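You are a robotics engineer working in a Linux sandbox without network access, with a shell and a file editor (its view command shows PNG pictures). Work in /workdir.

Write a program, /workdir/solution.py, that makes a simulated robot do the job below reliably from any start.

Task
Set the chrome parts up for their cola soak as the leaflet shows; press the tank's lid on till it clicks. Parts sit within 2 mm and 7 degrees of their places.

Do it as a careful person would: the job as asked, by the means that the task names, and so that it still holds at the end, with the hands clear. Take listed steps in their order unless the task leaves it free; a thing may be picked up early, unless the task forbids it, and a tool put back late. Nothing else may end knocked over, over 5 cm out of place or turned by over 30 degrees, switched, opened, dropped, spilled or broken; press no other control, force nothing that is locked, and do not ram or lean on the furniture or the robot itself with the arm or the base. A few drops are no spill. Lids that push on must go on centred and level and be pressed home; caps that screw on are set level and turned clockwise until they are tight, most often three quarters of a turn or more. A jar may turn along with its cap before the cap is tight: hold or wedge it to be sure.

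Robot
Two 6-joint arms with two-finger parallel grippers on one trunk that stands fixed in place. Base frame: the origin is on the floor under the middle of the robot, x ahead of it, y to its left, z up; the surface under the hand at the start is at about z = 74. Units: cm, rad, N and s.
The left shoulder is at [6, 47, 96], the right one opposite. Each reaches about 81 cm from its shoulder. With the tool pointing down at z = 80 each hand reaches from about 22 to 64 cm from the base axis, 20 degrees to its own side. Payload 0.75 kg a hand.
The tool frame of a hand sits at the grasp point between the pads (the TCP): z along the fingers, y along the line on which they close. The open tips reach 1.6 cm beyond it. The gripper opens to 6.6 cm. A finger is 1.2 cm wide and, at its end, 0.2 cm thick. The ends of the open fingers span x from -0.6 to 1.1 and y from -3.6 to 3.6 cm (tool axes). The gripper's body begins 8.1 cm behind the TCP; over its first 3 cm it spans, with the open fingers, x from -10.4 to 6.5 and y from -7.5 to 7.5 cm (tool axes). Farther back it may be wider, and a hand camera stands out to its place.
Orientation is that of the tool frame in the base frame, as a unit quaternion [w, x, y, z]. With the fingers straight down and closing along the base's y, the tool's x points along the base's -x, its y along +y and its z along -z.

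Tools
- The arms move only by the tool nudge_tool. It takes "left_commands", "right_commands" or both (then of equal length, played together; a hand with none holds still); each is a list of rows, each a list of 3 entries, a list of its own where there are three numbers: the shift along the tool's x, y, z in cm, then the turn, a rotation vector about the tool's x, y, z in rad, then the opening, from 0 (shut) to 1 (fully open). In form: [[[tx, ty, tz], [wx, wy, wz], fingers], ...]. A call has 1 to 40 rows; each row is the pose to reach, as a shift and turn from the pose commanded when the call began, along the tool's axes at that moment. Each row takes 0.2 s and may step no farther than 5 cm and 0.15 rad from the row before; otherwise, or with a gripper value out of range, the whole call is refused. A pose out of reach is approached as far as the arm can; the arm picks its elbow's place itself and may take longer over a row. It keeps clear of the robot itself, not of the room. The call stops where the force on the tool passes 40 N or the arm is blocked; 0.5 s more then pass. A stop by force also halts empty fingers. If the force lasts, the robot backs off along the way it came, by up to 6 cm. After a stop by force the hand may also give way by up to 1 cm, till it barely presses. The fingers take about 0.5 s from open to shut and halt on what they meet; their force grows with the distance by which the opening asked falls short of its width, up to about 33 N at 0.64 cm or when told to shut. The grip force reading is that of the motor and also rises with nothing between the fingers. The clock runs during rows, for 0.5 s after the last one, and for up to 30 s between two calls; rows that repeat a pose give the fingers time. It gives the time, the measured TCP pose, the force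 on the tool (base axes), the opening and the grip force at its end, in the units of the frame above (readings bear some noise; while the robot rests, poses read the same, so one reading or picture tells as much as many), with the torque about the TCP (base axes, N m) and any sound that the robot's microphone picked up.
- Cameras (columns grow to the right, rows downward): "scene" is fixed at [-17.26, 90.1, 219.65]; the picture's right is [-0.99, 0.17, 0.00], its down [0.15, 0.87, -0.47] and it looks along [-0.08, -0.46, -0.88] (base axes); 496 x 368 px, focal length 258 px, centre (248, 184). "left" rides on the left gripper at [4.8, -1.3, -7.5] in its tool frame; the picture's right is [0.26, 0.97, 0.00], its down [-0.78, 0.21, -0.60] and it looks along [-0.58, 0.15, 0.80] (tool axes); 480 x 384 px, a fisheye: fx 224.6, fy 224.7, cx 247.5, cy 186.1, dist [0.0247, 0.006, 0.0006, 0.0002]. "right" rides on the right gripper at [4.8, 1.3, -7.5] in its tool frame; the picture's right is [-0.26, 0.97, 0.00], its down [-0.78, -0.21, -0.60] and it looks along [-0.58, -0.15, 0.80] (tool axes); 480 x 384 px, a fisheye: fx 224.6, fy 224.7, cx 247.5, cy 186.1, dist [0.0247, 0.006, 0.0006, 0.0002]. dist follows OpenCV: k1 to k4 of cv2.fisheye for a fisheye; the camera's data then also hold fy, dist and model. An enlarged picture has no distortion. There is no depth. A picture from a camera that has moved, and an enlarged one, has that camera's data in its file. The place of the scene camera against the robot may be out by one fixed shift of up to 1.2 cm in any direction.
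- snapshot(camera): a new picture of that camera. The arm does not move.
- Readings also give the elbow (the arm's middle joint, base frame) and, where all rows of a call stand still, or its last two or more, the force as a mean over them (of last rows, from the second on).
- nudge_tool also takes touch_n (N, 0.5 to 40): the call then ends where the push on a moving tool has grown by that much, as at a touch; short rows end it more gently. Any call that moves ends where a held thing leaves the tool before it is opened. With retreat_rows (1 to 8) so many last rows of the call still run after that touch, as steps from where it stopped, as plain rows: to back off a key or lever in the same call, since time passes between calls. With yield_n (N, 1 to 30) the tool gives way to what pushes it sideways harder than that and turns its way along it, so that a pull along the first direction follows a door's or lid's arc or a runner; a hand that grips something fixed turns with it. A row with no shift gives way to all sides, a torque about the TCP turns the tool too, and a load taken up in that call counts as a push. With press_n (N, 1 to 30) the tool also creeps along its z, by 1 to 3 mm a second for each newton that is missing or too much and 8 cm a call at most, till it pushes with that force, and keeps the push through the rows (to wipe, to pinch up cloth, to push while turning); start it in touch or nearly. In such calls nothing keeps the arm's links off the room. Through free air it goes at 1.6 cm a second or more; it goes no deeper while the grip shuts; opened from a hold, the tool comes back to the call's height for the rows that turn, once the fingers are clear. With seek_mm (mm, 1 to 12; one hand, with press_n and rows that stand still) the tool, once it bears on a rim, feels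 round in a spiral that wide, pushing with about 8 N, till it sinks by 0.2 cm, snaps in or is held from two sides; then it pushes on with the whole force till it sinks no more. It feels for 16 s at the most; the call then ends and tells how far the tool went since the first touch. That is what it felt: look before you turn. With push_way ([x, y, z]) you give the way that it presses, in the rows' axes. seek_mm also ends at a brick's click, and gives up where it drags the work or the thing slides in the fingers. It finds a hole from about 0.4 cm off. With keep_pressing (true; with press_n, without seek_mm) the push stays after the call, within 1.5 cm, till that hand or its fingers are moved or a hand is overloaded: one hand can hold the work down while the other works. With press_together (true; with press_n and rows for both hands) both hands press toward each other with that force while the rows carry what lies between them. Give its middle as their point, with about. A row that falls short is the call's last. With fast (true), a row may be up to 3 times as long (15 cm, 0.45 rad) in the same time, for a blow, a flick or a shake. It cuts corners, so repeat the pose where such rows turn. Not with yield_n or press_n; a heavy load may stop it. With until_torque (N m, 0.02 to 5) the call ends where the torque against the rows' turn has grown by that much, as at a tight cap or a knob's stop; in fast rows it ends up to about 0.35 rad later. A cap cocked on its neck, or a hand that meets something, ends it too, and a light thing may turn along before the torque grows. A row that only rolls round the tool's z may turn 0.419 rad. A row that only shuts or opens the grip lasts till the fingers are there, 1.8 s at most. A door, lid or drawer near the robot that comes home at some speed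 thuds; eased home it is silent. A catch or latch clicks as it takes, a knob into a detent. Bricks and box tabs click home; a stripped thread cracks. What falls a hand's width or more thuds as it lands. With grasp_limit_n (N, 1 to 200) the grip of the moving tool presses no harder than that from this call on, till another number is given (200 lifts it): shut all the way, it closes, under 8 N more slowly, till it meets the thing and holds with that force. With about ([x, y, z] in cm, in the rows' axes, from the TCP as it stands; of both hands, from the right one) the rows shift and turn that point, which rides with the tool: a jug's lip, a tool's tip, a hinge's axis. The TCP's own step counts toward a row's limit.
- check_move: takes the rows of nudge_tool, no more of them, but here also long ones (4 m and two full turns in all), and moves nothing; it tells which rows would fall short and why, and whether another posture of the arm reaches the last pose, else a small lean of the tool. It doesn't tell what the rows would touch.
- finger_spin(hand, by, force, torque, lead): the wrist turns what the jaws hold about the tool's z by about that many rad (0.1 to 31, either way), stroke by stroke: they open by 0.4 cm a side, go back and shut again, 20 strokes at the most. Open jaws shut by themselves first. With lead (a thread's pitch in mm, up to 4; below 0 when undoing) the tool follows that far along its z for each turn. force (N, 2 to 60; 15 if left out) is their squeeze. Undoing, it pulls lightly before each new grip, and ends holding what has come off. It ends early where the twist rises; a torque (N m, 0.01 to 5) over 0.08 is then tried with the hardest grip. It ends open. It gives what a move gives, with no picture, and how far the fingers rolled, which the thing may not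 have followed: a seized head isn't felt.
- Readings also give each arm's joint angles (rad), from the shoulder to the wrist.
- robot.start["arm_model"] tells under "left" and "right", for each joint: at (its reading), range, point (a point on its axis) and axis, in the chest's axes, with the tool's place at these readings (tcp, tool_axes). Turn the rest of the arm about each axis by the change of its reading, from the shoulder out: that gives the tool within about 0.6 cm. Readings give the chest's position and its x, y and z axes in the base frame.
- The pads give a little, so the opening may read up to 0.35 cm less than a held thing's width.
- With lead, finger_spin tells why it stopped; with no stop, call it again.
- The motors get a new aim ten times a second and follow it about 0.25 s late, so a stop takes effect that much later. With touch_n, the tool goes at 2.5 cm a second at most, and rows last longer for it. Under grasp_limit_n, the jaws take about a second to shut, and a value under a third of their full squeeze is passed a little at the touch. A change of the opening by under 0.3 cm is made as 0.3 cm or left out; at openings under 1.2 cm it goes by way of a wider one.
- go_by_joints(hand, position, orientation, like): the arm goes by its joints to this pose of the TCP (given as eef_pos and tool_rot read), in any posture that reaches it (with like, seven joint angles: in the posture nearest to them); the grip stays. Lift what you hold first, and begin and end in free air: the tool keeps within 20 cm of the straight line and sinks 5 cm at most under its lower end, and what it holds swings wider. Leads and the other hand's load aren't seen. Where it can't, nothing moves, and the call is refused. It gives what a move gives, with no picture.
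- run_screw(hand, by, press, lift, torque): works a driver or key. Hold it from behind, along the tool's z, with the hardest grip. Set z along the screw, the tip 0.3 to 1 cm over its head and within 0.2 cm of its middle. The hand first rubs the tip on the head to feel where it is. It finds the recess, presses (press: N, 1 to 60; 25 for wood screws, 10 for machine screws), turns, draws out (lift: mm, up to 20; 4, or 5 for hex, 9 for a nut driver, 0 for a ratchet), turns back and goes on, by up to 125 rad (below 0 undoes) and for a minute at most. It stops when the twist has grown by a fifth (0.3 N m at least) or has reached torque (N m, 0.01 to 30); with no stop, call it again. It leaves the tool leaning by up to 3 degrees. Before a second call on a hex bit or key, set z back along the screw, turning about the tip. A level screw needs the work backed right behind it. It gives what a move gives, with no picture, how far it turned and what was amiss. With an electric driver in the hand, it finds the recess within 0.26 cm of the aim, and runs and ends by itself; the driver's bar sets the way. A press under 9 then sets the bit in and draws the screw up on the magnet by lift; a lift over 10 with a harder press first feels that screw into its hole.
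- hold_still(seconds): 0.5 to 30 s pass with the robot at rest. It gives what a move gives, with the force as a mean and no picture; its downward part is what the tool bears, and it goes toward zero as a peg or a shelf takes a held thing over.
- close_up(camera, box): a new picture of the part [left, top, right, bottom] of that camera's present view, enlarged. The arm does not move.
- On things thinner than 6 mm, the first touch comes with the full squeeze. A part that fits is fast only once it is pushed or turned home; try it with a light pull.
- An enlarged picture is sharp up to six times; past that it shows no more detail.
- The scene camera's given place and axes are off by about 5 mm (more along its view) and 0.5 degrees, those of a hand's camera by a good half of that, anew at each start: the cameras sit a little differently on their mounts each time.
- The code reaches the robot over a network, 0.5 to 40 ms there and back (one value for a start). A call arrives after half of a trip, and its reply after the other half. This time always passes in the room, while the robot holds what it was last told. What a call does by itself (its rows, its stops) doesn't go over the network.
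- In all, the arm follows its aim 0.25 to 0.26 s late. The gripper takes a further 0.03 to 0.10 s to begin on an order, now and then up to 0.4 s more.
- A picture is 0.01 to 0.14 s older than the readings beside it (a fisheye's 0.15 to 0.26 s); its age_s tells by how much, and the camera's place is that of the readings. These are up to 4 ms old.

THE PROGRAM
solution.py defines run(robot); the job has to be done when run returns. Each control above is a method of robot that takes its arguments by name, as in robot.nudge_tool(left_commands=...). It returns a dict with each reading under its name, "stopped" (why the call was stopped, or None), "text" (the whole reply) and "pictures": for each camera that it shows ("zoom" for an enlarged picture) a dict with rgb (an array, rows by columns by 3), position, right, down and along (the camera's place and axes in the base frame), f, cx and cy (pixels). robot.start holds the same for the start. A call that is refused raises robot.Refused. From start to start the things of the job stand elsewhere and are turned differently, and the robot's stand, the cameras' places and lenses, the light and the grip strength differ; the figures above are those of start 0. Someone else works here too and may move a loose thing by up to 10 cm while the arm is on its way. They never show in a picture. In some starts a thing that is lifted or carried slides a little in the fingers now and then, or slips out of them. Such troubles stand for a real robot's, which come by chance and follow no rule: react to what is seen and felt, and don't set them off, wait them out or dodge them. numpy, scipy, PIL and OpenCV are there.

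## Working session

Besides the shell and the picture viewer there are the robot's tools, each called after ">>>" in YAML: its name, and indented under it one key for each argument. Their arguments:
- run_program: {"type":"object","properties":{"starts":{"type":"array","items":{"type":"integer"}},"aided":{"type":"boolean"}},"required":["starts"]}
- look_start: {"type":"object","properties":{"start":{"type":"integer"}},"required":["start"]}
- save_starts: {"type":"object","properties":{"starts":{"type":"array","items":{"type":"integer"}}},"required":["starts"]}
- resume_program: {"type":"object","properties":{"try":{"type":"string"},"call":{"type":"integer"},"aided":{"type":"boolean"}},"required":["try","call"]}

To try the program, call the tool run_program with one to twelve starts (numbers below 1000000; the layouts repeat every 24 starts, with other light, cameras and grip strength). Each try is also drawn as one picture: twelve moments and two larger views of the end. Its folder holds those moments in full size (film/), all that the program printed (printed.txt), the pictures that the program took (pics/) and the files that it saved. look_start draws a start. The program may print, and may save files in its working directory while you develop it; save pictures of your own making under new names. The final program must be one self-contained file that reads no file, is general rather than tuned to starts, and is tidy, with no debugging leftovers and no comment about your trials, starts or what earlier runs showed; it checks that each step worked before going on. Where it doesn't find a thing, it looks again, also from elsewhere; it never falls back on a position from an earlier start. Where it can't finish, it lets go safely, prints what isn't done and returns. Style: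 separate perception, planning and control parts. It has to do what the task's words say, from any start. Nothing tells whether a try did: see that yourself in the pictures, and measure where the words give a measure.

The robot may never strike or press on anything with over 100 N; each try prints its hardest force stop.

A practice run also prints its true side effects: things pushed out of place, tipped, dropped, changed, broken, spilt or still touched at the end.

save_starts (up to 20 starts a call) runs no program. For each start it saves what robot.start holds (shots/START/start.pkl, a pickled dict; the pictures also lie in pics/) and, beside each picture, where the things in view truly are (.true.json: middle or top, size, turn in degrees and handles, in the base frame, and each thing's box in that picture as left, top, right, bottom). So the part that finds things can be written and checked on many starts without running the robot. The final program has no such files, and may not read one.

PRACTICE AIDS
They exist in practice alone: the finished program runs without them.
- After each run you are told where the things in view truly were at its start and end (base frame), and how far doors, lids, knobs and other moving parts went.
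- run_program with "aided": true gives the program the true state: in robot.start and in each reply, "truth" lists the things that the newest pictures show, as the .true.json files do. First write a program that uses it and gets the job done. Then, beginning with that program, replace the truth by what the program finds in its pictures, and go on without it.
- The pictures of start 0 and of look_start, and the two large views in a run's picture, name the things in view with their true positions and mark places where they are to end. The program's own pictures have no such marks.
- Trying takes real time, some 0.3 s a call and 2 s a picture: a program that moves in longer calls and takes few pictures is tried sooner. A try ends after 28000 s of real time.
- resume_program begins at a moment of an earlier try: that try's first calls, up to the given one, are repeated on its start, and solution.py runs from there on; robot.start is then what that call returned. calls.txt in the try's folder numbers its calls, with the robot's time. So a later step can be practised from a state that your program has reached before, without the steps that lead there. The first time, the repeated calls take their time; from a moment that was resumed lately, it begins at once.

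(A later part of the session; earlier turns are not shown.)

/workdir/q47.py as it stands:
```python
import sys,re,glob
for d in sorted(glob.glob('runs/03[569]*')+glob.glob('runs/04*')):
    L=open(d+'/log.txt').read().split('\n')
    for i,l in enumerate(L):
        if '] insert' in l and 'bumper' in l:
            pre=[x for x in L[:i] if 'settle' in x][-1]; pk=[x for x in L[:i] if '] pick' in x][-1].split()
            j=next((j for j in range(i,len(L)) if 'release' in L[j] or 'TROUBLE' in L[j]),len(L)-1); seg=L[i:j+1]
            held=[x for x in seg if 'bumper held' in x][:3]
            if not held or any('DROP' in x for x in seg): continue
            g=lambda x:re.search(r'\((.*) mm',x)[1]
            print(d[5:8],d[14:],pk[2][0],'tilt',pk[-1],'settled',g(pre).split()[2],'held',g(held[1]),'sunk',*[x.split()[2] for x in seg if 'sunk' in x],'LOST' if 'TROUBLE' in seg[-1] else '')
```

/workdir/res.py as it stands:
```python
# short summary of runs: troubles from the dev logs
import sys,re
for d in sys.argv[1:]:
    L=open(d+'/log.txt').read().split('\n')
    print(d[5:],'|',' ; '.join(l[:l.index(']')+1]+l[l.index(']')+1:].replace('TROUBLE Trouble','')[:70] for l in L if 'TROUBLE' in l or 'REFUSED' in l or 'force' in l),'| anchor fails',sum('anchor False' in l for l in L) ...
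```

>>> run_program:
  starts: [162,163,147,148,149,150,151,152,154,155,156,157]

```text
start 162: the program ran to its end; ended at 715 s after 607 calls; force stops 0; side effects: none; picture: runs/044_start162/film.png
truly, at the start (base frame, cm): yellow soak rack middle [60.4, 25.3, 76.9], turned -155.0 degrees; large chrome rim middle [38.3, 34.3, 75.5], turned -29.0 degrees; large chrome rim middle [45.9, -3.4, 75.5], turned -12.0 degrees; large chrome grille middle [31.9, -8.2, 75.5], turned -130.0 degrees; long chrome bumper middle [37.9, 20.8, 75.9], turned 108.0 degrees; small red funnel middle [30.2, 6.9, 76.5], turned -150.0 degrees; blue tank lid middle [59.9, -16.2, 76.0], turned -93.0 degrees; wooden funnel stand middle [45.3, -15.5, 75.6], turned -90.0 degrees; shipping label middle [45.5, -38.0, 81.5], turned -90.0 degrees; glass soak tank middle [57.8, 6.0, 77.7], turned -90.0 degrees; label feeder middle [48.1, -38.0, 77.7], turned -90.0 degrees; green project board middle [64.8, 6.0, 74.3], turned -90.0 degrees
truly, at the end (base frame, cm): yellow soak rack middle [43.9, -0.4, 77.4], turned -101.0 degrees; large chrome rim middle [44.8, 4.2, 76.4], turned 79.0 degrees; large chrome rim middle [43.1, -5.0, 76.4], turned 22.0 degrees; large chrome grille middle [47.5, -1.1, 77.0], turned 79.0 degrees; long chrome bumper middle [40.4, 0.2, 76.8], turned -101.0 degrees; small red funnel middle [43.8, -0.4, 83.5], turned -177.0 degrees; blue tank lid middle [43.8, -0.5, 81.4], turned -100.0 degrees; shipping label middle [45.5, -38.0, 81.5], turned -90.0 degrees; brown carton left wall middle [28.0, -54.0, 74.8], turned to 2.0 degrees (shut 90.0, open 0.0); label feeder middle [48.1, -38.0, 77.7], turned -90.0 degrees; brown carton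 left bottom flap middle [19.5, -54.0, 74.8], turned to 0.0 degrees (shut 90.0, open 0.0); brown carton left top flap middle [36.5, -54.0, 74.8], turned to 0.0 degrees (shut 90.0, open 0.0); brown carton middle [28.0, -57.5, 74.2], turned -90.0 degrees; brown carton front bottom flap middle [19.1, -57.5, 74.2], turned to 0.0 degrees (shut 90.0, open 0.0); brown carton front top flap middle [36.9, -57.5, 74.2], turned to 0.0 degrees (shut 90.0, open 0.0); blue rim set box middle [48.0, -52.5, 75.5], turned -90.0 degrees
truly, parts that move: brown carton left wall turns from 90 (shut) to 0 (open) degrees: 2 at the start, 2 to 2 on the way, 2 at the end; brown carton left bottom flap turns from 90 (shut) to 0 (open) degrees: 0 at the start, 0 to 0 on the way, 0 at the end; brown carton left top flap turns from 90 (shut) to 0 (open) degrees: 0 at the start, 0 to 0 on the way, 0 at the end; brown carton front bottom flap turns from 90 (shut) to 0 (open) degrees: 0 at the start, 0 to 0 on the way, 0 at the end; brown carton front top flap turns from 90 (shut) to 0 (open) degrees: 0 at the start, 0 to 0 on the way, 0 at the end

start 163: the program ran to its end; ended at 650 s after 519 calls; force stops 0; side effects: none; picture: runs/044_start163/film.png
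truly, at the start (base frame, cm): yellow soak rack middle [62.9, 30.2, 76.9], turned -89.0 degrees; large chrome rim middle [48.4, 41.7, 75.5], turned -161.0 degrees; large chrome rim middle [45.9, 12.0, 75.5], turned 113.0 degrees; large chrome grille middle [34.0, -0.7, 75.5], turned 84.0 degrees; long chrome bumper middle [36.9, 29.3, 75.9], turned -9.0 degrees; small red funnel middle [33.0, 16.3, 76.5], turned -131.0 degrees; blue tank lid middle [59.7, -15.9, 76.0], turned 105.0 degrees; wooden funnel stand middle [45.3, -15.5, 75.6], turned -90.0 degrees; glass soak tank middle [57.8, 6.0, 77.7], turned -90.0 degrees; shipping label middle [45.5, -38.0, 81.5], turned -90.0 degrees
truly, at the end (base frame, cm): yellow soak rack middle [43.8, 7.8, 77.4], turned -87.0 degrees; large chrome rim middle [43.6, 12.5, 76.4], turned 112.0 degrees; large chrome rim middle [44.0, 3.1, 76.4], turned 111.0 degrees; large chrome grille middle [47.4, 7.9, 77.0], turned 93.0 degrees; long chrome bumper middle [40.2, 7.7, 76.8], turned 92.0 degrees; small red funnel middle [43.7, 7.8, 83.5], turned 3.0 degrees; blue tank lid middle [43.8, 7.8, 81.4], turned 93.0 degrees; shipping label middle [45.5, -38.0, 81.5], turned -90.0 degrees; brown carton left wall middle [28.0, -54.0, 74.8], turned to 2.0 degrees (shut 90.0, open 0.0); label feeder middle [48.1, -38.0, 77.7], turned -90.0 degrees; brown carton left bottom flap middle [19.5, -54.0, 74.8], turned to 0.0 degrees (shut 90.0, open 0.0); brown carton left top flap middle [36.5, -54.0, 74.8], turned to 0.0 degrees (shut 90.0, open 0.0); brown carton middle [28.0, -57.5, 74.2], turned -90.0 degrees; brown carton front bottom flap middle [19.1, -57.5, 74.2], turned to 0.0 degrees (shut 90.0, open 0.0); brown carton front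 top flap middle [36.9, -57.5, 74.2], turned to 0.0 degrees (shut 90.0, open 0.0); blue rim set box middle [48.0, -52.5, 75.5], turned -90.0 degrees
truly, parts that move: brown carton left wall turns from 90 (shut) to 0 (open) degrees: 2 at the start, 2 to 2 on the way, 2 at the end; brown carton left bottom flap turns from 90 (shut) to 0 (open) degrees: 0 at the start, 0 to 0 on the way, 0 at the end; brown carton left top flap turns from 90 (shut) to 0 (open) degrees: 0 at the start, 0 to 0 on the way, 0 at the end; brown carton front bottom flap turns from 90 (shut) to 0 (open) degrees: 0 at the start, 0 to 0 on the way, 0 at the end; brown carton front top flap turns from 90 (shut) to 0 (open) degrees: 0 at the start, 0 to 0 on the way, 0 at the end

start 147: the program ran to its end; ended at 870 s after 702 calls; force stops 0; side effects: none; picture: runs/044_start147/film.png
truly, at the start (base frame, cm): yellow soak rack middle [58.1, 18.5, 76.9], turned 92.0 degrees; large chrome rim middle [60.9, 31.0, 75.5], turned 119.0 degrees; large chrome rim middle [47.7, 27.6, 75.5], turned -166.0 degrees; large chrome grille middle [45.6, -10.8, 76.1], turned 104.0 degrees; long chrome bumper middle [39.3, -14.0, 75.9], turned -92.0 degrees; small red funnel middle [37.9, 9.8, 77.1], turned -51.0 degrees; blue tank lid middle [61.1, -24.8, 76.0], turned 93.0 degrees; wooden funnel stand middle [45.3, -20.5, 75.6], turned -90.0 degrees; shipping label middle [45.5, -43.0, 81.5], turned -90.0 degrees; glass soak tank middle [57.8, 1.0, 77.7], turned -90.0 degrees; label feeder middle [48.1, -43.0, 77.7], turned -90.0 degrees
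truly, at the end (base frame, cm): yellow soak rack middle [43.8, 9.0, 77.4], turned -80.0 degrees; large chrome rim middle [44.6, 4.4, 76.4], turned 66.0 degrees; large chrome rim middle [42.9, 13.6, 76.4], turned 115.0 degrees; large chrome grille middle [47.3, 9.6, 77.0], turned -79.0 degrees; long chrome bumper middle [40.3, 8.4, 76.8], turned -79.0 degrees; small red funnel middle [43.7, 9.0, 83.5], turned -25.0 degrees; blue tank lid middle [43.7, 9.0, 81.4], turned 100.0 degrees; shipping label middle [45.5, -43.0, 81.5], turned -90.0 degrees; label feeder middle [48.1, -43.0, 77.7], turned -90.0 degrees; brown carton left wall middle [28.0, -59.0, 74.8], turned to 2.0 degrees (shut 90.0, open 0.0); wooden funnel stand middle [45.3, -20.5, 75.6], turned -90.0 degrees; brown carton left bottom flap middle [19.5, -59.0, 74.8], turned to 0.0 degrees (shut 90.0, open 0.0); brown carton left top flap middle [36.5, -59.0, 74.8], turned to 0.0 degrees (shut 90.0, open 0.0); brown carton middle [28.0, -62.5, 74.2], turned -90.0 degrees; teal club t-shirt middle [50.5, 54.1, 78.1], its own corners (two of the hem, then the upper outer ends) [[36.9, 58.5, 74.2], [50.5, 55.9, 74.1], [41.9, 46.4, 74.3], [43.5, 62.0, 74.1]], the middle of its top edge [64.4, 53.2, 74.9], 13% lying open; brown carton front bottom flap middle [19.1, -62.5, 74.2], turned to 0.0 degrees (shut 90.0, open 0.0)
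truly, parts that move: brown carton left wall turns from 90 (shut) to 0 (open) degrees: 2 at the start, 2 to 2 on the way, 2 at the end; brown carton left bottom flap turns from 90 (shut) to 0 (open) degrees: 0 at the start, 0 to 0 on the way, 0 at the end; brown carton left top flap turns from 90 (shut) to 0 (open) degrees: 0 at the start, 0 to 0 on the way, 0 at the end; brown carton front bottom flap turns from 90 (shut) to 0 (open) degrees: 0 at the start, 0 to 0 on the way, 0 at the end; brown carton front top flap turns from 90 (shut) to 0 (open) degrees: 0 at the start, 0 to 0 on the way, 0 at the end

start 148: the program ran to its end; ended at 736 s after 620 calls; force stops 0; side effects: none; picture: runs/044_start148/film.png
truly, at the start (base frame, cm): yellow soak rack middle [59.3, 23.5, 76.9], turned -90.0 degrees; large chrome rim middle [50.7, 35.1, 75.5], turned -15.0 degrees; large chrome rim middle [42.4, 20.4, 75.5], turned 116.0 degrees; large chrome grille middle [41.6, 13.6, 76.1], turned 14.0 degrees; long chrome bumper middle [35.9, -2.2, 75.8], turned -153.0 degrees; small red funnel middle [36.6, -16.3, 76.5], turned 47.0 degrees; blue tank lid middle [58.0, -24.4, 76.0], turned -4.0 degrees; wooden funnel stand middle [45.3, -20.5, 75.6], turned -90.0 degrees; glass soak tank middle [57.8, 1.0, 77.7], turned -90.0 degrees; shipping label middle [45.5, -43.0, 81.5], turned -90.0 degrees; teal club t-shirt middle [50.4, 54.1, 78.1], its own corners (two of the hem, then the upper outer ends) [[36.9, 58.5, 74.2], [50.5, 55.9, 74.1], [41.9, 46.5, 74.3], [43.5, 62.0, 74.1]], the middle of its top edge [64.4, 53.2, 74.9], 13% lying open; label feeder middle [48.1, -43.0, 77.7], turned -90.0 degrees; green project board middle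 [64.8, 1.0, 74.3], turned -90.0 degrees
truly, at the end (base frame, cm): yellow soak rack middle [44.6, 6.8, 77.4], turned -102.0 degrees; large chrome rim middle [45.6, 11.4, 76.4], turned 152.0 degrees; large chrome rim middle [43.6, 2.2, 76.4], turned -60.0 degrees; large chrome grille middle [48.1, 6.0, 77.0], turned 78.0 degrees; long chrome bumper middle [41.1, 7.6, 76.8], turned -102.0 degrees; small red funnel middle [44.6, 6.8, 83.5], turned -136.0 degrees; blue tank lid middle [44.7, 6.8, 81.4], turned 78.0 degrees; shipping label middle [45.5, -43.0, 81.5], turned -90.0 degrees; label feeder middle [48.1, -43.0, 77.7], turned -90.0 degrees; brown carton left wall middle [28.0, -59.0, 74.8], turned to 2.0 degrees (shut 90.0, open 0.0); wooden funnel stand middle [45.3, -20.5, 75.6], turned -90.0 degrees; brown carton left bottom flap middle [19.5, -59.0, 74.8], turned to 0.0 degrees (shut 90.0, open 0.0); brown carton left top flap middle [36.5, -59.0, 74.8], turned to 0.0 degrees (shut 90.0, open 0.0); teal club t-shirt middle [50.4, 54.1, 78.1], its own corners (two of the hem, then the upper outer ends) [[36.9, 58.5, 74.2], [50.5, 55.9, 74.1], [41.9, 46.5, 74.3], [43.5, 62.0, 74.1]], the middle of its top edge [64.4, 53.2, 74.9], 13% lying open; brown carton middle [28.0, -62.5, 74.2], turned -90.0 degrees; brown carton front bottom flap middle [19.1, -62.5, 74.2], turned to 0.0 degrees (shut 90.0, open 0.0)
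truly, parts that move: brown carton left wall turns from 90 (shut) to 0 (open) degrees: 2 at the start, 2 to 2 on the way, 2 at the end; brown carton left bottom flap turns from 90 (shut) to 0 (open) degrees: 0 at the start, 0 to 0 on the way, 0 at the end; brown carton left top flap turns from 90 (shut) to 0 (open) degrees: 0 at the start, 0 to 0 on the way, 0 at the end; brown carton front bottom flap turns from 90 (shut) to 0 (open) degrees: 0 at the start, 0 to 0 on the way, 0 at the end; brown carton front top flap turns from 90 (shut) to 0 (open) degrees: 0 at the start, 0 to 0 on the way, 0 at the end

start 149: the program ran to its end; ended at 789 s after 655 calls; force stops 0; side effects: none; picture: runs/044_start149/film.png
truly, at the start (base frame, cm): yellow soak rack middle [61.4, 18.3, 76.9], turned -81.0 degrees; large chrome rim middle [41.8, 33.2, 75.3], turned -4.0 degrees; large chrome rim middle [33.4, 21.6, 74.9], turned -74.0 degrees; large chrome grille middle [36.3, 0.3, 75.9], turned -5.0 degrees; long chrome bumper middle [42.2, -14.5, 75.9], turned -32.0 degrees; small red funnel middle [35.4, -28.8, 75.6], turned 82.0 degrees; blue tank lid middle [59.8, -27.5, 76.0], turned -90.0 degrees; wooden funnel stand middle [45.3, -25.5, 75.6], turned -90.0 degrees; shipping label middle [45.5, -48.0, 81.5], turned -90.0 degrees; glass soak tank middle [57.8, -4.0, 77.7], turned -90.0 degrees; label feeder middle [48.1, -48.0, 77.7], turned -90.0 degrees; green project board middle [64.8, -4.0, 74.3], turned -90.0 degrees
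truly, at the end (base frame, cm): yellow soak rack middle [44.7, 3.2, 77.4], turned -92.0 degrees; large chrome rim middle [44.6, -1.5, 76.4], turned 161.0 degrees; large chrome rim middle [44.8, 7.9, 76.4], turned -153.0 degrees; large chrome grille middle [48.3, 3.1, 77.0], turned -91.0 degrees; long chrome bumper middle [41.1, 3.3, 76.8], turned 88.0 degrees; small red funnel middle [44.8, 3.1, 83.5], turned -153.0 degrees; blue tank lid middle [44.7, 3.2, 81.4], turned -91.0 degrees; shipping label middle [45.5, -48.0, 81.5], turned -90.0 degrees; wooden funnel stand middle [45.3, -25.5, 75.6], turned -90.0 degrees; label feeder middle [48.1, -48.0, 77.7], turned -90.0 degrees; teal club t-shirt middle [50.5, 49.1, 78.1], its own corners (two of the hem, then the upper outer ends) [[36.9, 53.5, 74.2], [50.5, 50.9, 74.1], [41.9, 41.4, 74.3], [43.5, 57.0, 74.1]], the middle of its top edge [64.4, 48.2, 74.9], 13% lying open; brown carton left wall middle [28.0, -64.0, 74.8], turned to 2.0 degrees (shut 90.0, open 0.0); brown carton left bottom flap middle [19.5, -64.0, 74.8], turned to 0.0 degrees (shut 90.0, open 0.0); brown carton left top flap middle [36.5, -64.0, 74.8], turned to 0.0 degrees (shut 90.0, open 0.0); brown carton middle [28.0, -67.5, 74.2], turned -90.0 degrees; brown carton front bottom flap middle [19.1, -67.5, 74.2], turned to 0.0 degrees (shut 90.0, open 0.0)
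truly, parts that move: brown carton left wall turns from 90 (shut) to 0 (open) degrees: 2 at the start, 2 to 2 on the way, 2 at the end; brown carton left bottom flap turns from 90 (shut) to 0 (open) degrees: 0 at the start, 0 to 0 on the way, 0 at the end; brown carton left top flap turns from 90 (shut) to 0 (open) degrees: 0 at the start, 0 to 0 on the way, 0 at the end; brown carton front bottom flap turns from 90 (shut) to 0 (open) degrees: 0 at the start, 0 to 0 on the way, 0 at the end; brown carton front top flap turns from 90 (shut) to 0 (open) degrees: 0 at the start, 0 to 0 on the way, 0 at the end

start 150: the program ran to its end; ended at 821 s after 700 calls; force stops 0; side effects: none; picture: runs/044_start150/film.png
truly, at the start (base frame, cm): yellow soak rack middle [59.3, 23.5, 76.9], turned -90.0 degrees; large chrome rim middle [42.9, 28.2, 75.5], turned -135.0 degrees; large chrome rim middle [46.9, 5.7, 75.5], turned -151.0 degrees; large chrome grille middle [31.4, -2.0, 75.5], turned -108.0 degrees; long chrome bumper middle [41.2, -4.9, 75.9], turned 149.0 degrees; small red funnel middle [37.1, -23.7, 76.5], turned -119.0 degrees; blue tank lid middle [59.8, -22.5, 76.0], turned -90.0 degrees; wooden funnel stand middle [45.3, -20.5, 75.6], turned -90.0 degrees; shipping label middle [45.5, -43.0, 81.5], turned -90.0 degrees; label feeder middle [48.1, -43.0, 77.7], turned -90.0 degrees; glass soak tank middle [57.8, 1.0, 77.7], turned -90.0 degrees
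truly, at the end (base frame, cm): yellow soak rack middle [44.6, 4.3, 77.4], turned -101.0 degrees; large chrome rim middle [45.4, 8.9, 76.4], turned 111.0 degrees; large chrome rim middle [43.7, -0.3, 76.4], turned 153.0 degrees; large chrome grille middle [48.2, 3.6, 77.0], turned -101.0 degrees; long chrome bumper middle [41.0, 4.9, 76.8], turned 80.0 degrees; small red funnel middle [44.6, 4.3, 83.5], turned 45.0 degrees; blue tank lid middle [44.6, 4.2, 81.4], turned -101.0 degrees; shipping label middle [45.5, -43.0, 81.5], turned -90.0 degrees; label feeder middle [48.1, -43.0, 77.7], turned -90.0 degrees; wooden funnel stand middle [45.3, -20.5, 75.6], turned -90.0 degrees; brown carton left wall middle [28.0, -59.0, 74.8], turned to 2.0 degrees (shut 90.0, open 0.0); brown carton left bottom flap middle [19.5, -59.0, 74.8], turned to 0.0 degrees (shut 90.0, open 0.0); brown carton left top flap middle [36.5, -59.0, 74.8], turned to 0.0 degrees (shut 90.0, open 0.0); teal club t-shirt middle [50.5, 54.1, 78.1], its own corners (two of the hem, then the upper outer ends) [[36.9, 58.5, 74.2], [50.5, 55.9, 74.1], [41.9, 46.4, 74.3], [43.5, 62.0, 74.1]], the middle of its top edge [64.4, 53.2, 74.9], 13% lying open; brown carton middle [28.0, -62.5, 74.2], turned -90.0 degrees; brown carton front bottom flap middle [19.1, -62.5, 74.2], turned to 0.0 degrees (shut 90.0, open 0.0)
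truly, parts that move: brown carton left wall turns from 90 (shut) to 0 (open) degrees: 2 at the start, 2 to 2 on the way, 2 at the end; brown carton left bottom flap turns from 90 (shut) to 0 (open) degrees: 0 at the start, 0 to 0 on the way, 0 at the end; brown carton left top flap turns from 90 (shut) to 0 (open) degrees: 0 at the start, 0 to 0 on the way, 0 at the end; brown carton front bottom flap turns from 90 (shut) to 0 (open) degrees: 0 at the start, 0 to 0 on the way, 0 at the end; brown carton front top flap turns from 90 (shut) to 0 (open) degrees: 0 at the start, 0 to 0 on the way, 0 at the end

start 151: the program ran to its end; ended at 787 s after 629 calls; force stops 0; side effects: none; picture: runs/044_start151/film.png
truly, at the start (base frame, cm): yellow soak rack middle [59.3, 23.5, 76.9], turned -90.0 degrees; large chrome rim middle [49.7, 28.3, 75.5], turned 20.0 degrees; large chrome rim middle [62.8, 12.7, 75.5], turned 5.0 degrees; large chrome grille middle [30.2, 22.5, 75.5], turned -90.0 degrees; long chrome bumper middle [44.3, -8.9, 75.9], turned -166.0 degrees; small red funnel middle [38.3, 0.4, 77.1], turned -80.0 degrees; blue tank lid middle [58.5, -22.5, 76.0], turned 1.0 degrees; wooden funnel stand middle [45.3, -20.5, 75.6], turned -90.0 degrees; glass soak tank middle [57.8, 1.0, 77.7], turned -90.0 degrees; shipping label middle [45.5, -43.0, 81.5], turned -90.0 degrees; label feeder middle [48.1, -43.0, 77.7], turned -90.0 degrees; green project board middle [64.8, 1.0, 74.3], turned -90.0 degrees
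truly, at the end (base frame, cm): yellow soak rack middle [47.5, 7.5, 77.4], turned -76.0 degrees; large chrome rim middle [46.4, 12.0, 76.4], turned -26.0 degrees; large chrome rim middle [48.6, 3.0, 76.4], turned -27.0 degrees; large chrome grille middle [51.0, 8.3, 77.0], turned 104.0 degrees; long chrome bumper middle [44.0, 6.7, 76.8], turned -76.0 degrees; small red funnel middle [47.5, 7.5, 83.5], turned -121.0 degrees; blue tank lid middle [47.4, 7.5, 81.4], turned 104.0 degrees; shipping label middle [45.5, -43.0, 81.5], turned -90.0 degrees; label feeder middle [48.1, -43.0, 77.7], turned -90.0 degrees; brown carton left wall middle [28.0, -59.0, 74.8], turned to 2.0 degrees (shut 90.0, open 0.0); wooden funnel stand middle [45.3, -20.5, 75.6], turned -90.0 degrees; brown carton left bottom flap middle [19.5, -59.0, 74.8], turned to 0.0 degrees (shut 90.0, open 0.0); brown carton left top flap middle [36.5, -59.0, 74.8], turned to 0.0 degrees (shut 90.0, open 0.0); teal club t-shirt middle [50.5, 54.1, 78.1], its own corners (two of the hem, then the upper outer ends) [[36.9, 58.5, 74.2], [50.5, 55.9, 74.1], [41.9, 46.4, 74.3], [43.5, 62.0, 74.1]], the middle of its top edge [64.4, 53.2, 74.9], 13% lying open; brown carton middle [28.0, -62.5, 74.2], turned -90.0 degrees; brown carton front bottom flap middle [19.1, -62.5, 74.2], turned to 0.0 degrees (shut 90.0, open 0.0)
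truly, parts that move: brown carton left wall turns from 90 (shut) to 0 (open) degrees: 2 at the start, 2 to 2 on the way, 2 at the end; brown carton left bottom flap turns from 90 (shut) to 0 (open) degrees: 0 at the start, 0 to 0 on the way, 0 at the end; brown carton left top flap turns from 90 (shut) to 0 (open) degrees: 0 at the start, 0 to 0 on the way, 0 at the end; brown carton front bottom flap turns from 90 (shut) to 0 (open) degrees: 0 at the start, 0 to 0 on the way, 0 at the end; brown carton front top flap turns from 90 (shut) to 0 (open) degrees: 0 at the start, 0 to 0 on the way, 0 at the end

start 152: the program ran to its end; ended at 931 s after 760 calls; force stops 0; side effects: none; picture: runs/044_start152/film.png
truly, at the start (base frame, cm): yellow soak rack middle [35.4, 12.3, 76.7], turned 94.0 degrees; large chrome rim middle [40.0, 28.2, 75.5], turned 76.0 degrees; large chrome rim middle [61.5, 14.4, 75.5], turned 45.0 degrees; large chrome grille middle [43.2, -4.4, 76.1], turned -77.0 degrees; long chrome bumper middle [38.2, -10.9, 75.9], turned 104.0 degrees; small red funnel middle [36.8, -24.9, 76.5], turned 156.0 degrees; blue tank lid middle [61.0, -23.3, 76.0], turned 179.0 degrees; wooden funnel stand middle [45.3, -25.5, 75.6], turned -90.0 degrees; glass soak tank middle [57.8, -4.0, 77.7], turned -90.0 degrees; green project board middle [64.8, -4.0, 74.3], turned -90.0 degrees; shipping label middle [45.5, -48.0, 81.5], turned -90.0 degrees
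truly, at the end (base frame, cm): yellow soak rack middle [44.2, -7.6, 77.4], turned -79.0 degrees; large chrome rim middle [43.3, -3.0, 76.4], turned 31.0 degrees; large chrome rim middle [45.1, -12.2, 76.4], turned 33.0 degrees; large chrome grille middle [47.8, -6.8, 77.0], turned -79.0 degrees; long chrome bumper middle [40.7, -8.2, 76.8], turned -79.0 degrees; small red funnel middle [44.2, -7.6, 83.5], turned 38.0 degrees; blue tank lid middle [44.2, -7.6, 81.4], turned -79.0 degrees; shipping label middle [45.5, -48.0, 81.5], turned -90.0 degrees; wooden funnel stand middle [45.3, -25.5, 75.6], turned -90.0 degrees; label feeder middle [48.1, -48.0, 77.7], turned -90.0 degrees; teal club t-shirt middle [50.5, 49.1, 78.1], its own corners (two of the hem, then the upper outer ends) [[36.9, 53.5, 74.2], [50.5, 50.9, 74.1], [41.9, 41.4, 74.3], [43.5, 57.0, 74.1]], the middle of its top edge [64.4, 48.2, 74.9], 13% lying open; brown carton left wall middle [28.0, -64.0, 74.8], turned to 2.0 degrees (shut 90.0, open 0.0); brown carton left bottom flap middle [19.5, -64.0, 74.8], turned to 0.0 degrees (shut 90.0, open 0.0); brown carton left top flap middle [36.5, -64.0, 74.8], turned to 0.0 degrees (shut 90.0, open 0.0); brown carton middle [28.0, -67.5, 74.2], turned -90.0 degrees; glass soak tank middle [44.2, -7.6, 77.7], turned -79.0 degrees
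truly, parts that move: brown carton left wall turns from 90 (shut) to 0 (open) degrees: 2 at the start, 2 to 2 on the way, 2 at the end; brown carton left bottom flap turns from 90 (shut) to 0 (open) degrees: 0 at the start, 0 to 0 on the way, 0 at the end; brown carton left top flap turns from 90 (shut) to 0 (open) degrees: 0 at the start, 0 to 0 on the way, 0 at the end; brown carton front bottom flap turns from 90 (shut) to 0 (open) degrees: 0 at the start, 0 to 0 on the way, 0 at the end; brown carton front top flap turns from 90 (shut) to 0 (open) degrees: 0 at the start, 0 to 0 on the way, 0 at the end
Trouble: the rim does not show where it should be

start 154: the program ran to its end; ended at 913 s after 740 calls; force stops 0; side effects: none; picture: runs/044_start154/film.png
truly, at the start (base frame, cm): yellow soak rack middle [35.4, 11.7, 76.7], turned 88.0 degrees; large chrome rim middle [49.0, 30.5, 75.5], turned -78.0 degrees; large chrome rim middle [36.3, -6.6, 75.2], turned 12.0 degrees; large chrome grille middle [55.8, 17.3, 76.1], turned 76.0 degrees; long chrome bumper middle [36.5, -17.1, 75.8], turned -67.0 degrees; small red funnel middle [44.8, -0.3, 77.1], turned -7.0 degrees; blue tank lid middle [58.9, -21.7, 76.0], turned 76.0 degrees; shipping label middle [45.5, -43.0, 81.5], turned -90.0 degrees; wooden funnel stand middle [45.3, -20.5, 75.6], turned -90.0 degrees; glass soak tank middle [57.8, 1.0, 77.7], turned -90.0 degrees; label feeder middle [48.1, -43.0, 77.7], turned -90.0 degrees; green project board middle [64.8, 1.0, 74.3], turned -90.0 degrees; blue rim set box middle [48.0, -57.5, 75.5], turned -90.0 degrees; brown carton left top flap middle [36.5, -59.0, 74.8], turned to 0.0 degrees (shut 90.0, open 0.0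)
truly, at the end (base frame, cm): yellow soak rack middle [44.1, -0.3, 77.4], turned -75.0 degrees; large chrome rim middle [42.9, 4.3, 76.4], turned 9.0 degrees; large chrome rim middle [45.3, -4.8, 76.4], turned -35.0 degrees; large chrome grille middle [47.6, 0.6, 77.0], turned 105.0 degrees; long chrome bumper middle [40.7, -1.2, 76.8], turned 105.0 degrees; small red funnel middle [44.2, -0.2, 83.5], turned -56.0 degrees; blue tank lid middle [44.2, -0.2, 81.4], turned 105.0 degrees; shipping label middle [45.5, -43.0, 81.5], turned -90.0 degrees; label feeder middle [48.1, -43.0, 77.7], turned -90.0 degrees; brown carton left wall middle [28.0, -59.0, 74.8], turned to 2.0 degrees (shut 90.0, open 0.0); wooden funnel stand middle [45.3, -20.5, 75.6], turned -90.0 degrees; brown carton left bottom flap middle [19.5, -59.0, 74.8], turned to 0.0 degrees (shut 90.0, open 0.0); brown carton left top flap middle [36.5, -59.0, 74.8], turned to 0.0 degrees (shut 90.0, open 0.0); brown carton middle [28.0, -62.5, 74.2], turned -90.0 degrees; teal club t-shirt middle [50.5, 54.1, 78.1], its own corners (two of the hem, then the upper outer ends) [[36.9, 58.5, 74.2], [50.5, 55.9, 74.1], [41.9, 46.4, 74.3], [43.5, 62.0, 74.1]], the middle of its top edge [64.4, 53.2, 74.9], 13% lying open; brown carton front bottom flap middle [19.1, -62.5, 74.2], turned to 0.0 degrees (shut 90.0, open 0.0)
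truly, parts that move: brown carton left top flap turns from 90 (shut) to 0 (open) degrees: 0 at the start, 0 to 0 on the way, 0 at the end; brown carton left wall turns from 90 (shut) to 0 (open) degrees: 2 at the start, 2 to 2 on the way, 2 at the end; brown carton left bottom flap turns from 90 (shut) to 0 (open) degrees: 0 at the start, 0 to 0 on the way, 0 at the end; brown carton front bottom flap turns from 90 (shut) to 0 (open) degrees: 0 at the start, 0 to 0 on the way, 0 at the end; brown carton front top flap turns from 90 (shut) to 0 (open) degrees: 0 at the start, 0 to 0 on the way, 0 at the end
Trouble: the left arm was stopped on its way: stopped in row 12 (left hand): the held thing left the tool; the commanded pose is now the measured one
Trouble: the left arm was stopped on its way: stopped in row 11 (left hand): the held thing left the tool; the commanded pose is now the measured one

start 155: the program ran to its end; ended at 787 s after 670 calls; force stops 0; side effects: none; picture: runs/044_start155/film.png
truly, at the start (base frame, cm): yellow soak rack middle [60.5, 32.2, 76.9], turned -117.0 degrees; large chrome rim middle [41.7, 39.9, 75.5], turned 5.0 degrees; large chrome rim middle [45.4, -2.8, 75.5], turned 166.0 degrees; large chrome grille middle [36.1, 2.7, 75.5], turned 74.0 degrees; long chrome bumper middle [38.8, -9.0, 75.9], turned -173.0 degrees; small red funnel middle [38.2, -18.6, 77.1], turned -96.0 degrees; blue tank lid middle [59.8, -17.5, 76.0], turned -90.0 degrees; wooden funnel stand middle [45.3, -15.5, 75.6], turned -90.0 degrees; shipping label middle [45.5, -38.0, 81.5], turned -90.0 degrees; label feeder middle [48.1, -38.0, 77.7], turned -90.0 degrees; glass soak tank middle [57.8, 6.0, 77.7],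 turned -90.0 degrees
truly, at the end (base frame, cm): yellow soak rack middle [44.5, 4.2, 77.4], turned -88.0 degrees; large chrome rim middle [44.2, 8.9, 76.4], turned -78.0 degrees; large chrome rim middle [44.6, -0.5, 76.4], turned -103.0 degrees; large chrome grille middle [48.1, 4.3, 77.0], turned 92.0 degrees; long chrome bumper middle [40.9, 4.1, 76.8], turned -88.0 degrees; small red funnel middle [44.5, 4.3, 83.5], turned 86.0 degrees; blue tank lid middle [44.5, 4.3, 81.4], turned -88.0 degrees; shipping label middle [45.5, -38.0, 81.5], turned -90.0 degrees; label feeder middle [48.1, -38.0, 77.7], turned -90.0 degrees; brown carton left wall middle [28.0, -54.0, 74.8], turned to 2.0 degrees (shut 90.0, open 0.0); brown carton left bottom flap middle [19.5, -54.0, 74.8], turned to 0.0 degrees (shut 90.0, open 0.0); brown carton left top flap middle [36.5, -54.0, 74.8], turned to 0.0 degrees (shut 90.0, open 0.0); brown carton middle [28.0, -57.5, 74.2], turned -90.0 degrees; brown carton front bottom flap middle [19.1, -57.5, 74.2], turned to 0.0 degrees (shut 90.0, open 0.0); brown carton front top flap middle [36.9, -57.5, 74.2], turned to 0.0 degrees (shut 90.0, open 0.0); blue rim set box middle [48.0, -52.5, 75.5], turned -90.0 degrees
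truly, parts that move: brown carton left wall turns from 90 (shut) to 0 (open) degrees: 2 at the start, 2 to 2 on the way, 2 at the end; brown carton left bottom flap turns from 90 (shut) to 0 (open) degrees: 0 at the start, 0 to 0 on the way, 0 at the end; brown carton left top flap turns from 90 (shut) to 0 (open) degrees: 0 at the start, 0 to 0 on the way, 0 at the end; brown carton front bottom flap turns from 90 (shut) to 0 (open) degrees: 0 at the start, 0 to 0 on the way, 0 at the end; brown carton front top flap turns from 90 (shut) to 0 (open) degrees: 0 at the start, 0 to 0 on the way, 0 at the end
Trouble: the rim does not show where it should be

start 156: the program ran to its end; ended at 699 s after 598 calls; force stops 0; side effects: none; picture: runs/044_start156/film.png
truly, at the start (base frame, cm): yellow soak rack middle [59.3, 13.5, 76.9], turned -90.0 degrees; large chrome rim middle [46.2, 27.5, 75.4], turned 26.0 degrees; large chrome rim middle [30.7, 16.1, 74.9], turned -44.0 degrees; large chrome grille middle [45.4, 10.5, 76.1], turned -130.0 degrees; long chrome bumper middle [35.6, 4.0, 75.8], turned 179.0 degrees; small red funnel middle [35.4, -10.7, 75.6], turned 27.0 degrees; blue tank lid middle [59.8, -32.5, 76.0], turned -90.0 degrees; wooden funnel stand middle [45.3, -30.5, 75.6], turned -90.0 degrees; glass soak tank middle [57.8, -9.0, 77.7], turned -90.0 degrees
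truly, at the end (base frame, cm): yellow soak rack middle [44.3, -0.3, 77.4], turned -80.0 degrees; large chrome rim middle [43.5, 4.3, 76.4], turned -146.0 degrees; large chrome rim middle [45.1, -5.0, 76.4], turned 132.0 degrees; large chrome grille middle [47.9, 0.2, 77.0], turned 100.0 degrees; long chrome bumper middle [40.8, -1.0, 76.8], turned -81.0 degrees; small red funnel middle [44.4, -0.3, 83.5], turned 174.0 degrees; blue tank lid middle [44.3, -0.3, 81.4], turned -80.0 degrees; shipping label middle [45.5, -53.0, 81.5], turned -90.0 degrees; wooden funnel stand middle [45.3, -30.5, 75.6], turned -90.0 degrees; teal club t-shirt middle [50.5, 44.1, 78.1], its own corners (two of the hem, then the upper outer ends) [[36.9, 48.5, 74.2], [50.5, 45.9, 74.1], [41.9, 36.4, 74.3], [43.5, 52.0, 74.1]], the middle of its top edge [64.4, 43.2, 74.9], 13% lying open; label feeder middle [48.1, -53.0, 77.7], turned -90.0 degrees; brown carton left wall middle [28.0, -69.0, 74.8], turned to 2.0 degrees (shut 90.0, open 0.0); brown carton left bottom flap middle [19.5, -69.0, 74.8], turned to 0.0 degrees (shut 90.0, open 0.0); brown carton left top flap middle [36.5, -69.0, 74.8], turned to 0.0 degrees (shut 90.0, open 0.0)
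truly, parts that move: brown carton left wall turns from 90 (shut) to 0 (open) degrees: 2 at the start, 2 to 2 on the way, 2 at the end; brown carton left bottom flap turns from 90 (shut) to 0 (open) degrees: 0 at the start, 0 to 0 on the way, 0 at the end; brown carton left top flap turns from 90 (shut) to 0 (open) degrees: 0 at the start, 0 to 0 on the way, 0 at the end; brown carton front top flap turns from 90 (shut) to 0 (open) degrees: 0 at the start, 0 to 0 on the way, 0 at the end

start 157: the program ran to its end; ended at 804 s after 676 calls; force stops 0; side effects: none; picture: runs/044_start157/film.png
truly, at the start (base frame, cm): yellow soak rack middle [34.8, 12.8, 76.7], turned -104.0 degrees; large chrome rim middle [46.2, 28.8, 75.5], turned -111.0 degrees; large chrome rim middle [41.2, -1.0, 75.5], turned 101.0 degrees; large chrome grille middle [38.2, -10.7, 76.1], turned 46.0 degrees; long chrome bumper middle [57.6, 19.5, 75.9], turned 79.0 degrees; small red funnel middle [37.0, -29.3, 76.5], turned 76.0 degrees; blue tank lid middle [59.8, -27.5, 76.0], turned -90.0 degrees; wooden funnel stand middle [45.3, -25.5, 75.6], turned -90.0 degrees; glass soak tank middle [57.8, -4.0, 77.7], turned -90.0 degrees; shipping label middle [45.5, -48.0, 81.5], turned -90.0 degrees; label feeder middle [48.1, -48.0, 77.7], turned -90.0 degrees; green project board middle [64.8, -4.0, 74.3], turned -90.0 degrees
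truly, at the end (base frame, cm): yellow soak rack middle [44.1, -7.7, 77.4], turned -80.0 degrees; large chrome rim middle [45.0, -12.3, 76.4], turned 34.0 degrees; large chrome rim middle [43.3, -3.1, 76.4], turned 164.0 degrees; large chrome grille middle [47.6, -7.0, 77.0], turned -80.0 degrees; long chrome bumper middle [40.6, -8.3, 76.8], turned -79.0 degrees; small red funnel middle [44.1, -7.8, 83.5], turned -145.0 degrees; blue tank lid middle [44.1, -7.8, 81.4], turned -80.0 degrees; shipping label middle [45.5, -48.0, 81.5], turned -90.0 degrees; wooden funnel stand middle [45.3, -25.5, 75.6], turned -90.0 degrees; label feeder middle [48.1, -48.0, 77.7], turned -90.0 degrees; teal club t-shirt middle [50.4, 49.1, 78.1], its own corners (two of the hem, then the upper outer ends) [[36.9, 53.5, 74.2], [50.5, 50.9, 74.1], [41.9, 41.5, 74.3], [43.5, 57.0, 74.1]], the middle of its top edge [64.4, 48.2, 74.9], 13% lying open; brown carton left wall middle [28.0, -64.0, 74.8], turned to 2.0 degrees (shut 90.0, open 0.0); brown carton left bottom flap middle [19.5, -64.0, 74.8], turned to 0.0 degrees (shut 90.0, open 0.0); brown carton left top flap middle [36.5, -64.0, 74.8], turned to 0.0 degrees (shut 90.0, open 0.0); glass soak tank middle [44.1, -7.8, 77.7], turned -80.0 degrees; brown carton middle [28.0, -67.5, 74.2], turned -90.0 degrees
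truly, parts that move: brown carton left wall turns from 90 (shut) to 0 (open) degrees: 2 at the start, 2 to 2 on the way, 2 at the end; brown carton left bottom flap turns from 90 (shut) to 0 (open) degrees: 0 at the start, 0 to 0 on the way, 0 at the end; brown carton left top flap turns from 90 (shut) to 0 (open) degrees: 0 at the start, 0 to 0 on the way, 0 at the end; brown carton front bottom flap turns from 90 (shut) to 0 (open) degrees: 0 at the start, 0 to 0 on the way, 0 at the end; brown carton front top flap turns from 90 (shut) to 0 (open) degrees: 0 at the start, 0 to 0 on the way, 0 at the end
```

```bash
cd /workdir; python3 res.py runs/044*; python3 q47.py | grep "^044"; python3 - <<'E'
import cv2,glob,numpy as np
print(sorted(glob.glob('/workdir/runs/044_start154/*'))[-12:], sorted(glob.glob('/workdir/runs/044_start154/film/*')))
E
```

```text
044_start147 |  | anchor fails 1 | inserts 7 heights 22 centre 1
044_start148 |  | anchor fails 0 | inserts 6 heights 19 centre 0
044_start149 |  | anchor fails 4 | inserts 8 heights 28 centre 2
044_start150 |  | anchor fails 0 | inserts 8 heights 32 centre 2
044_start151 |  | anchor fails 0 | inserts 7 heights 28 centre 1
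044_start152 | [316] ('the rim does not show where it should be') | anchor fails 2 | inserts 7 heights 23 centre 1
044_start154 | [120] ('the left arm was stopped on its way: stopped in row 12 (left hand): ; [244] ('the left arm was stopped on its way: stopped in row 11 (left hand): | anchor fails 0 | inserts 8 heights 22 centre 1
044_start155 | [110] ('the rim does not show where it should be') | anchor fails 5 | inserts 6 heights 18 centre 0
044_start156 |  | anchor fails 1 | inserts 7 heights 22 centre 1
044_start157 |  | anchor fails 0 | inserts 7 heights 22 centre 1
044_start162 |  | anchor fails 2 | inserts 7 heights 22 centre 1
044_start163 |  | anchor fails 0 | inserts 6 heights 17 centre 0
044 147 l tilt 0 settled 0.0 held -0.9 -0.3 0.6 sunk -0.02 
044 148 l tilt 5 settled 0.7 held -1.5 0.2 0.6 sunk 0.06 
044 149 l tilt 0 settled 0.8 held -0.5 0.1 0.3 sunk 0.62 -0.04 
044 150 l tilt 0 settled 0.2 held -2.4 0.4 0.1 sunk -0.00 
044 151 l tilt 0 settled -0.3 held -0.4 -0.1 0.7 sunk -0.06 
044 152 r tilt 0 settled -0.9 held -1.9 -0.7 -0.3 sunk -0.04 
044 154 r tilt 7 settled -0.7 held -0.0 0.0 0.8 sunk 0.03 
044 155 l tilt 0 settled -0.6 held 1.0 -0.1 0.7 sunk 0.62 -0.03 
044 156 r tilt 5 settled 0.3 held 0.9 -0.0 -1.0 sunk -0.12 
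044 157 r tilt 0 settled -0.8 held -0.7 -0.3 0.3 sunk -0.03 
044 162 l tilt 3 settled 0.0 held -0.8 0.3 0.6 sunk 0.01 
044 163 l tilt 9 settled 0.0 held -0.9 0.0 -0.0 sunk 0.10 
['/workdir/runs/044_start154/fits3.jpg', '/workdir/runs/044_start154/fits4.jpg', '/workdir/runs/044_start154/fits5.jpg', '/workdir/runs/044_start154/fits6.jpg', '/workdir/runs/044_start154/fits7.jpg', '/workdir/runs/044_start154/fits8.jpg', '/workdir/runs/044_start154/fits9.jpg', '/workdir/runs/044_start154/log.txt', '/workdir/runs/044_start154/pics', '/workdir/runs/044_start154/printed.txt', '/workdir/runs/044_start154/rec.pkl', '/workdir/runs/044_start154/solution.py'] ['/workdir/runs/044_start154/film/00_0s.png', '/workdir/runs/044_start154/film/01_25s.png', '/workdir/runs/044_start154/film/02_89s.png', '/workdir/runs/044_start154/film/03_112s.png', '/workdir/runs/044_start154/film/04_146s.png', '/workdir/runs/044_start154/film/05_215s.png', '/workdir/runs/044_start154/film/06_278s.png', '/workdir/runs/044_start154/film/07_388s.png', '/workdir/runs/044_start154/film/08_485s.png', '/workdir/runs/044_start154/film/09_598s.png', '/workdir/runs/044_start154/film/10_821s.png', '/workdir/runs/044_start154/film/11_913s.png']
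```

View /workdir/runs/044_start154/film.png

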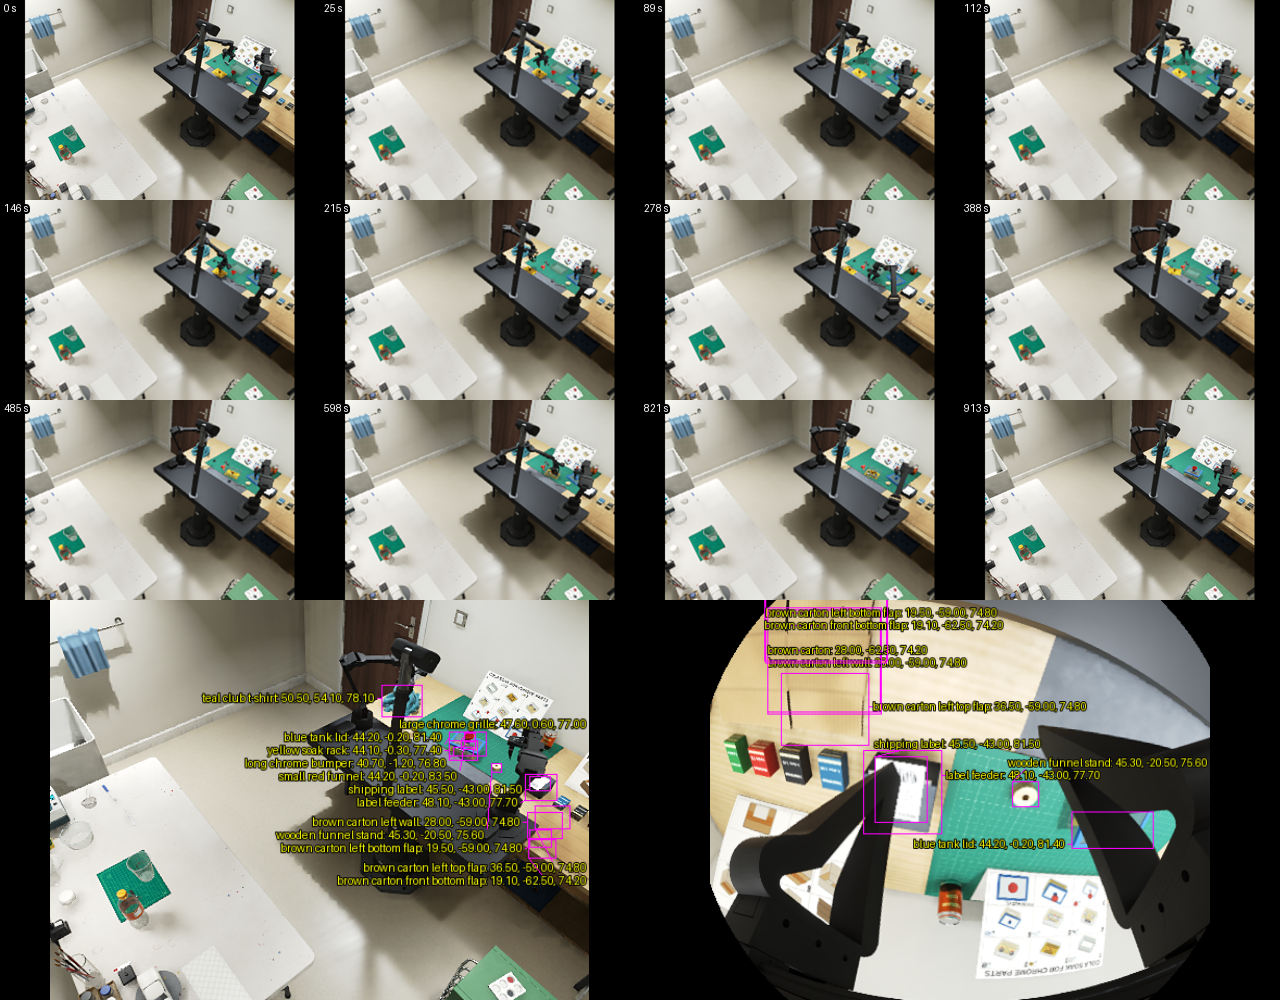

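```bash
cd /workdir; ls start0/pics
```

```text
000_left.json
000_left.png
000_right.json
000_right.png
000_scene.json
000_scene.png
```

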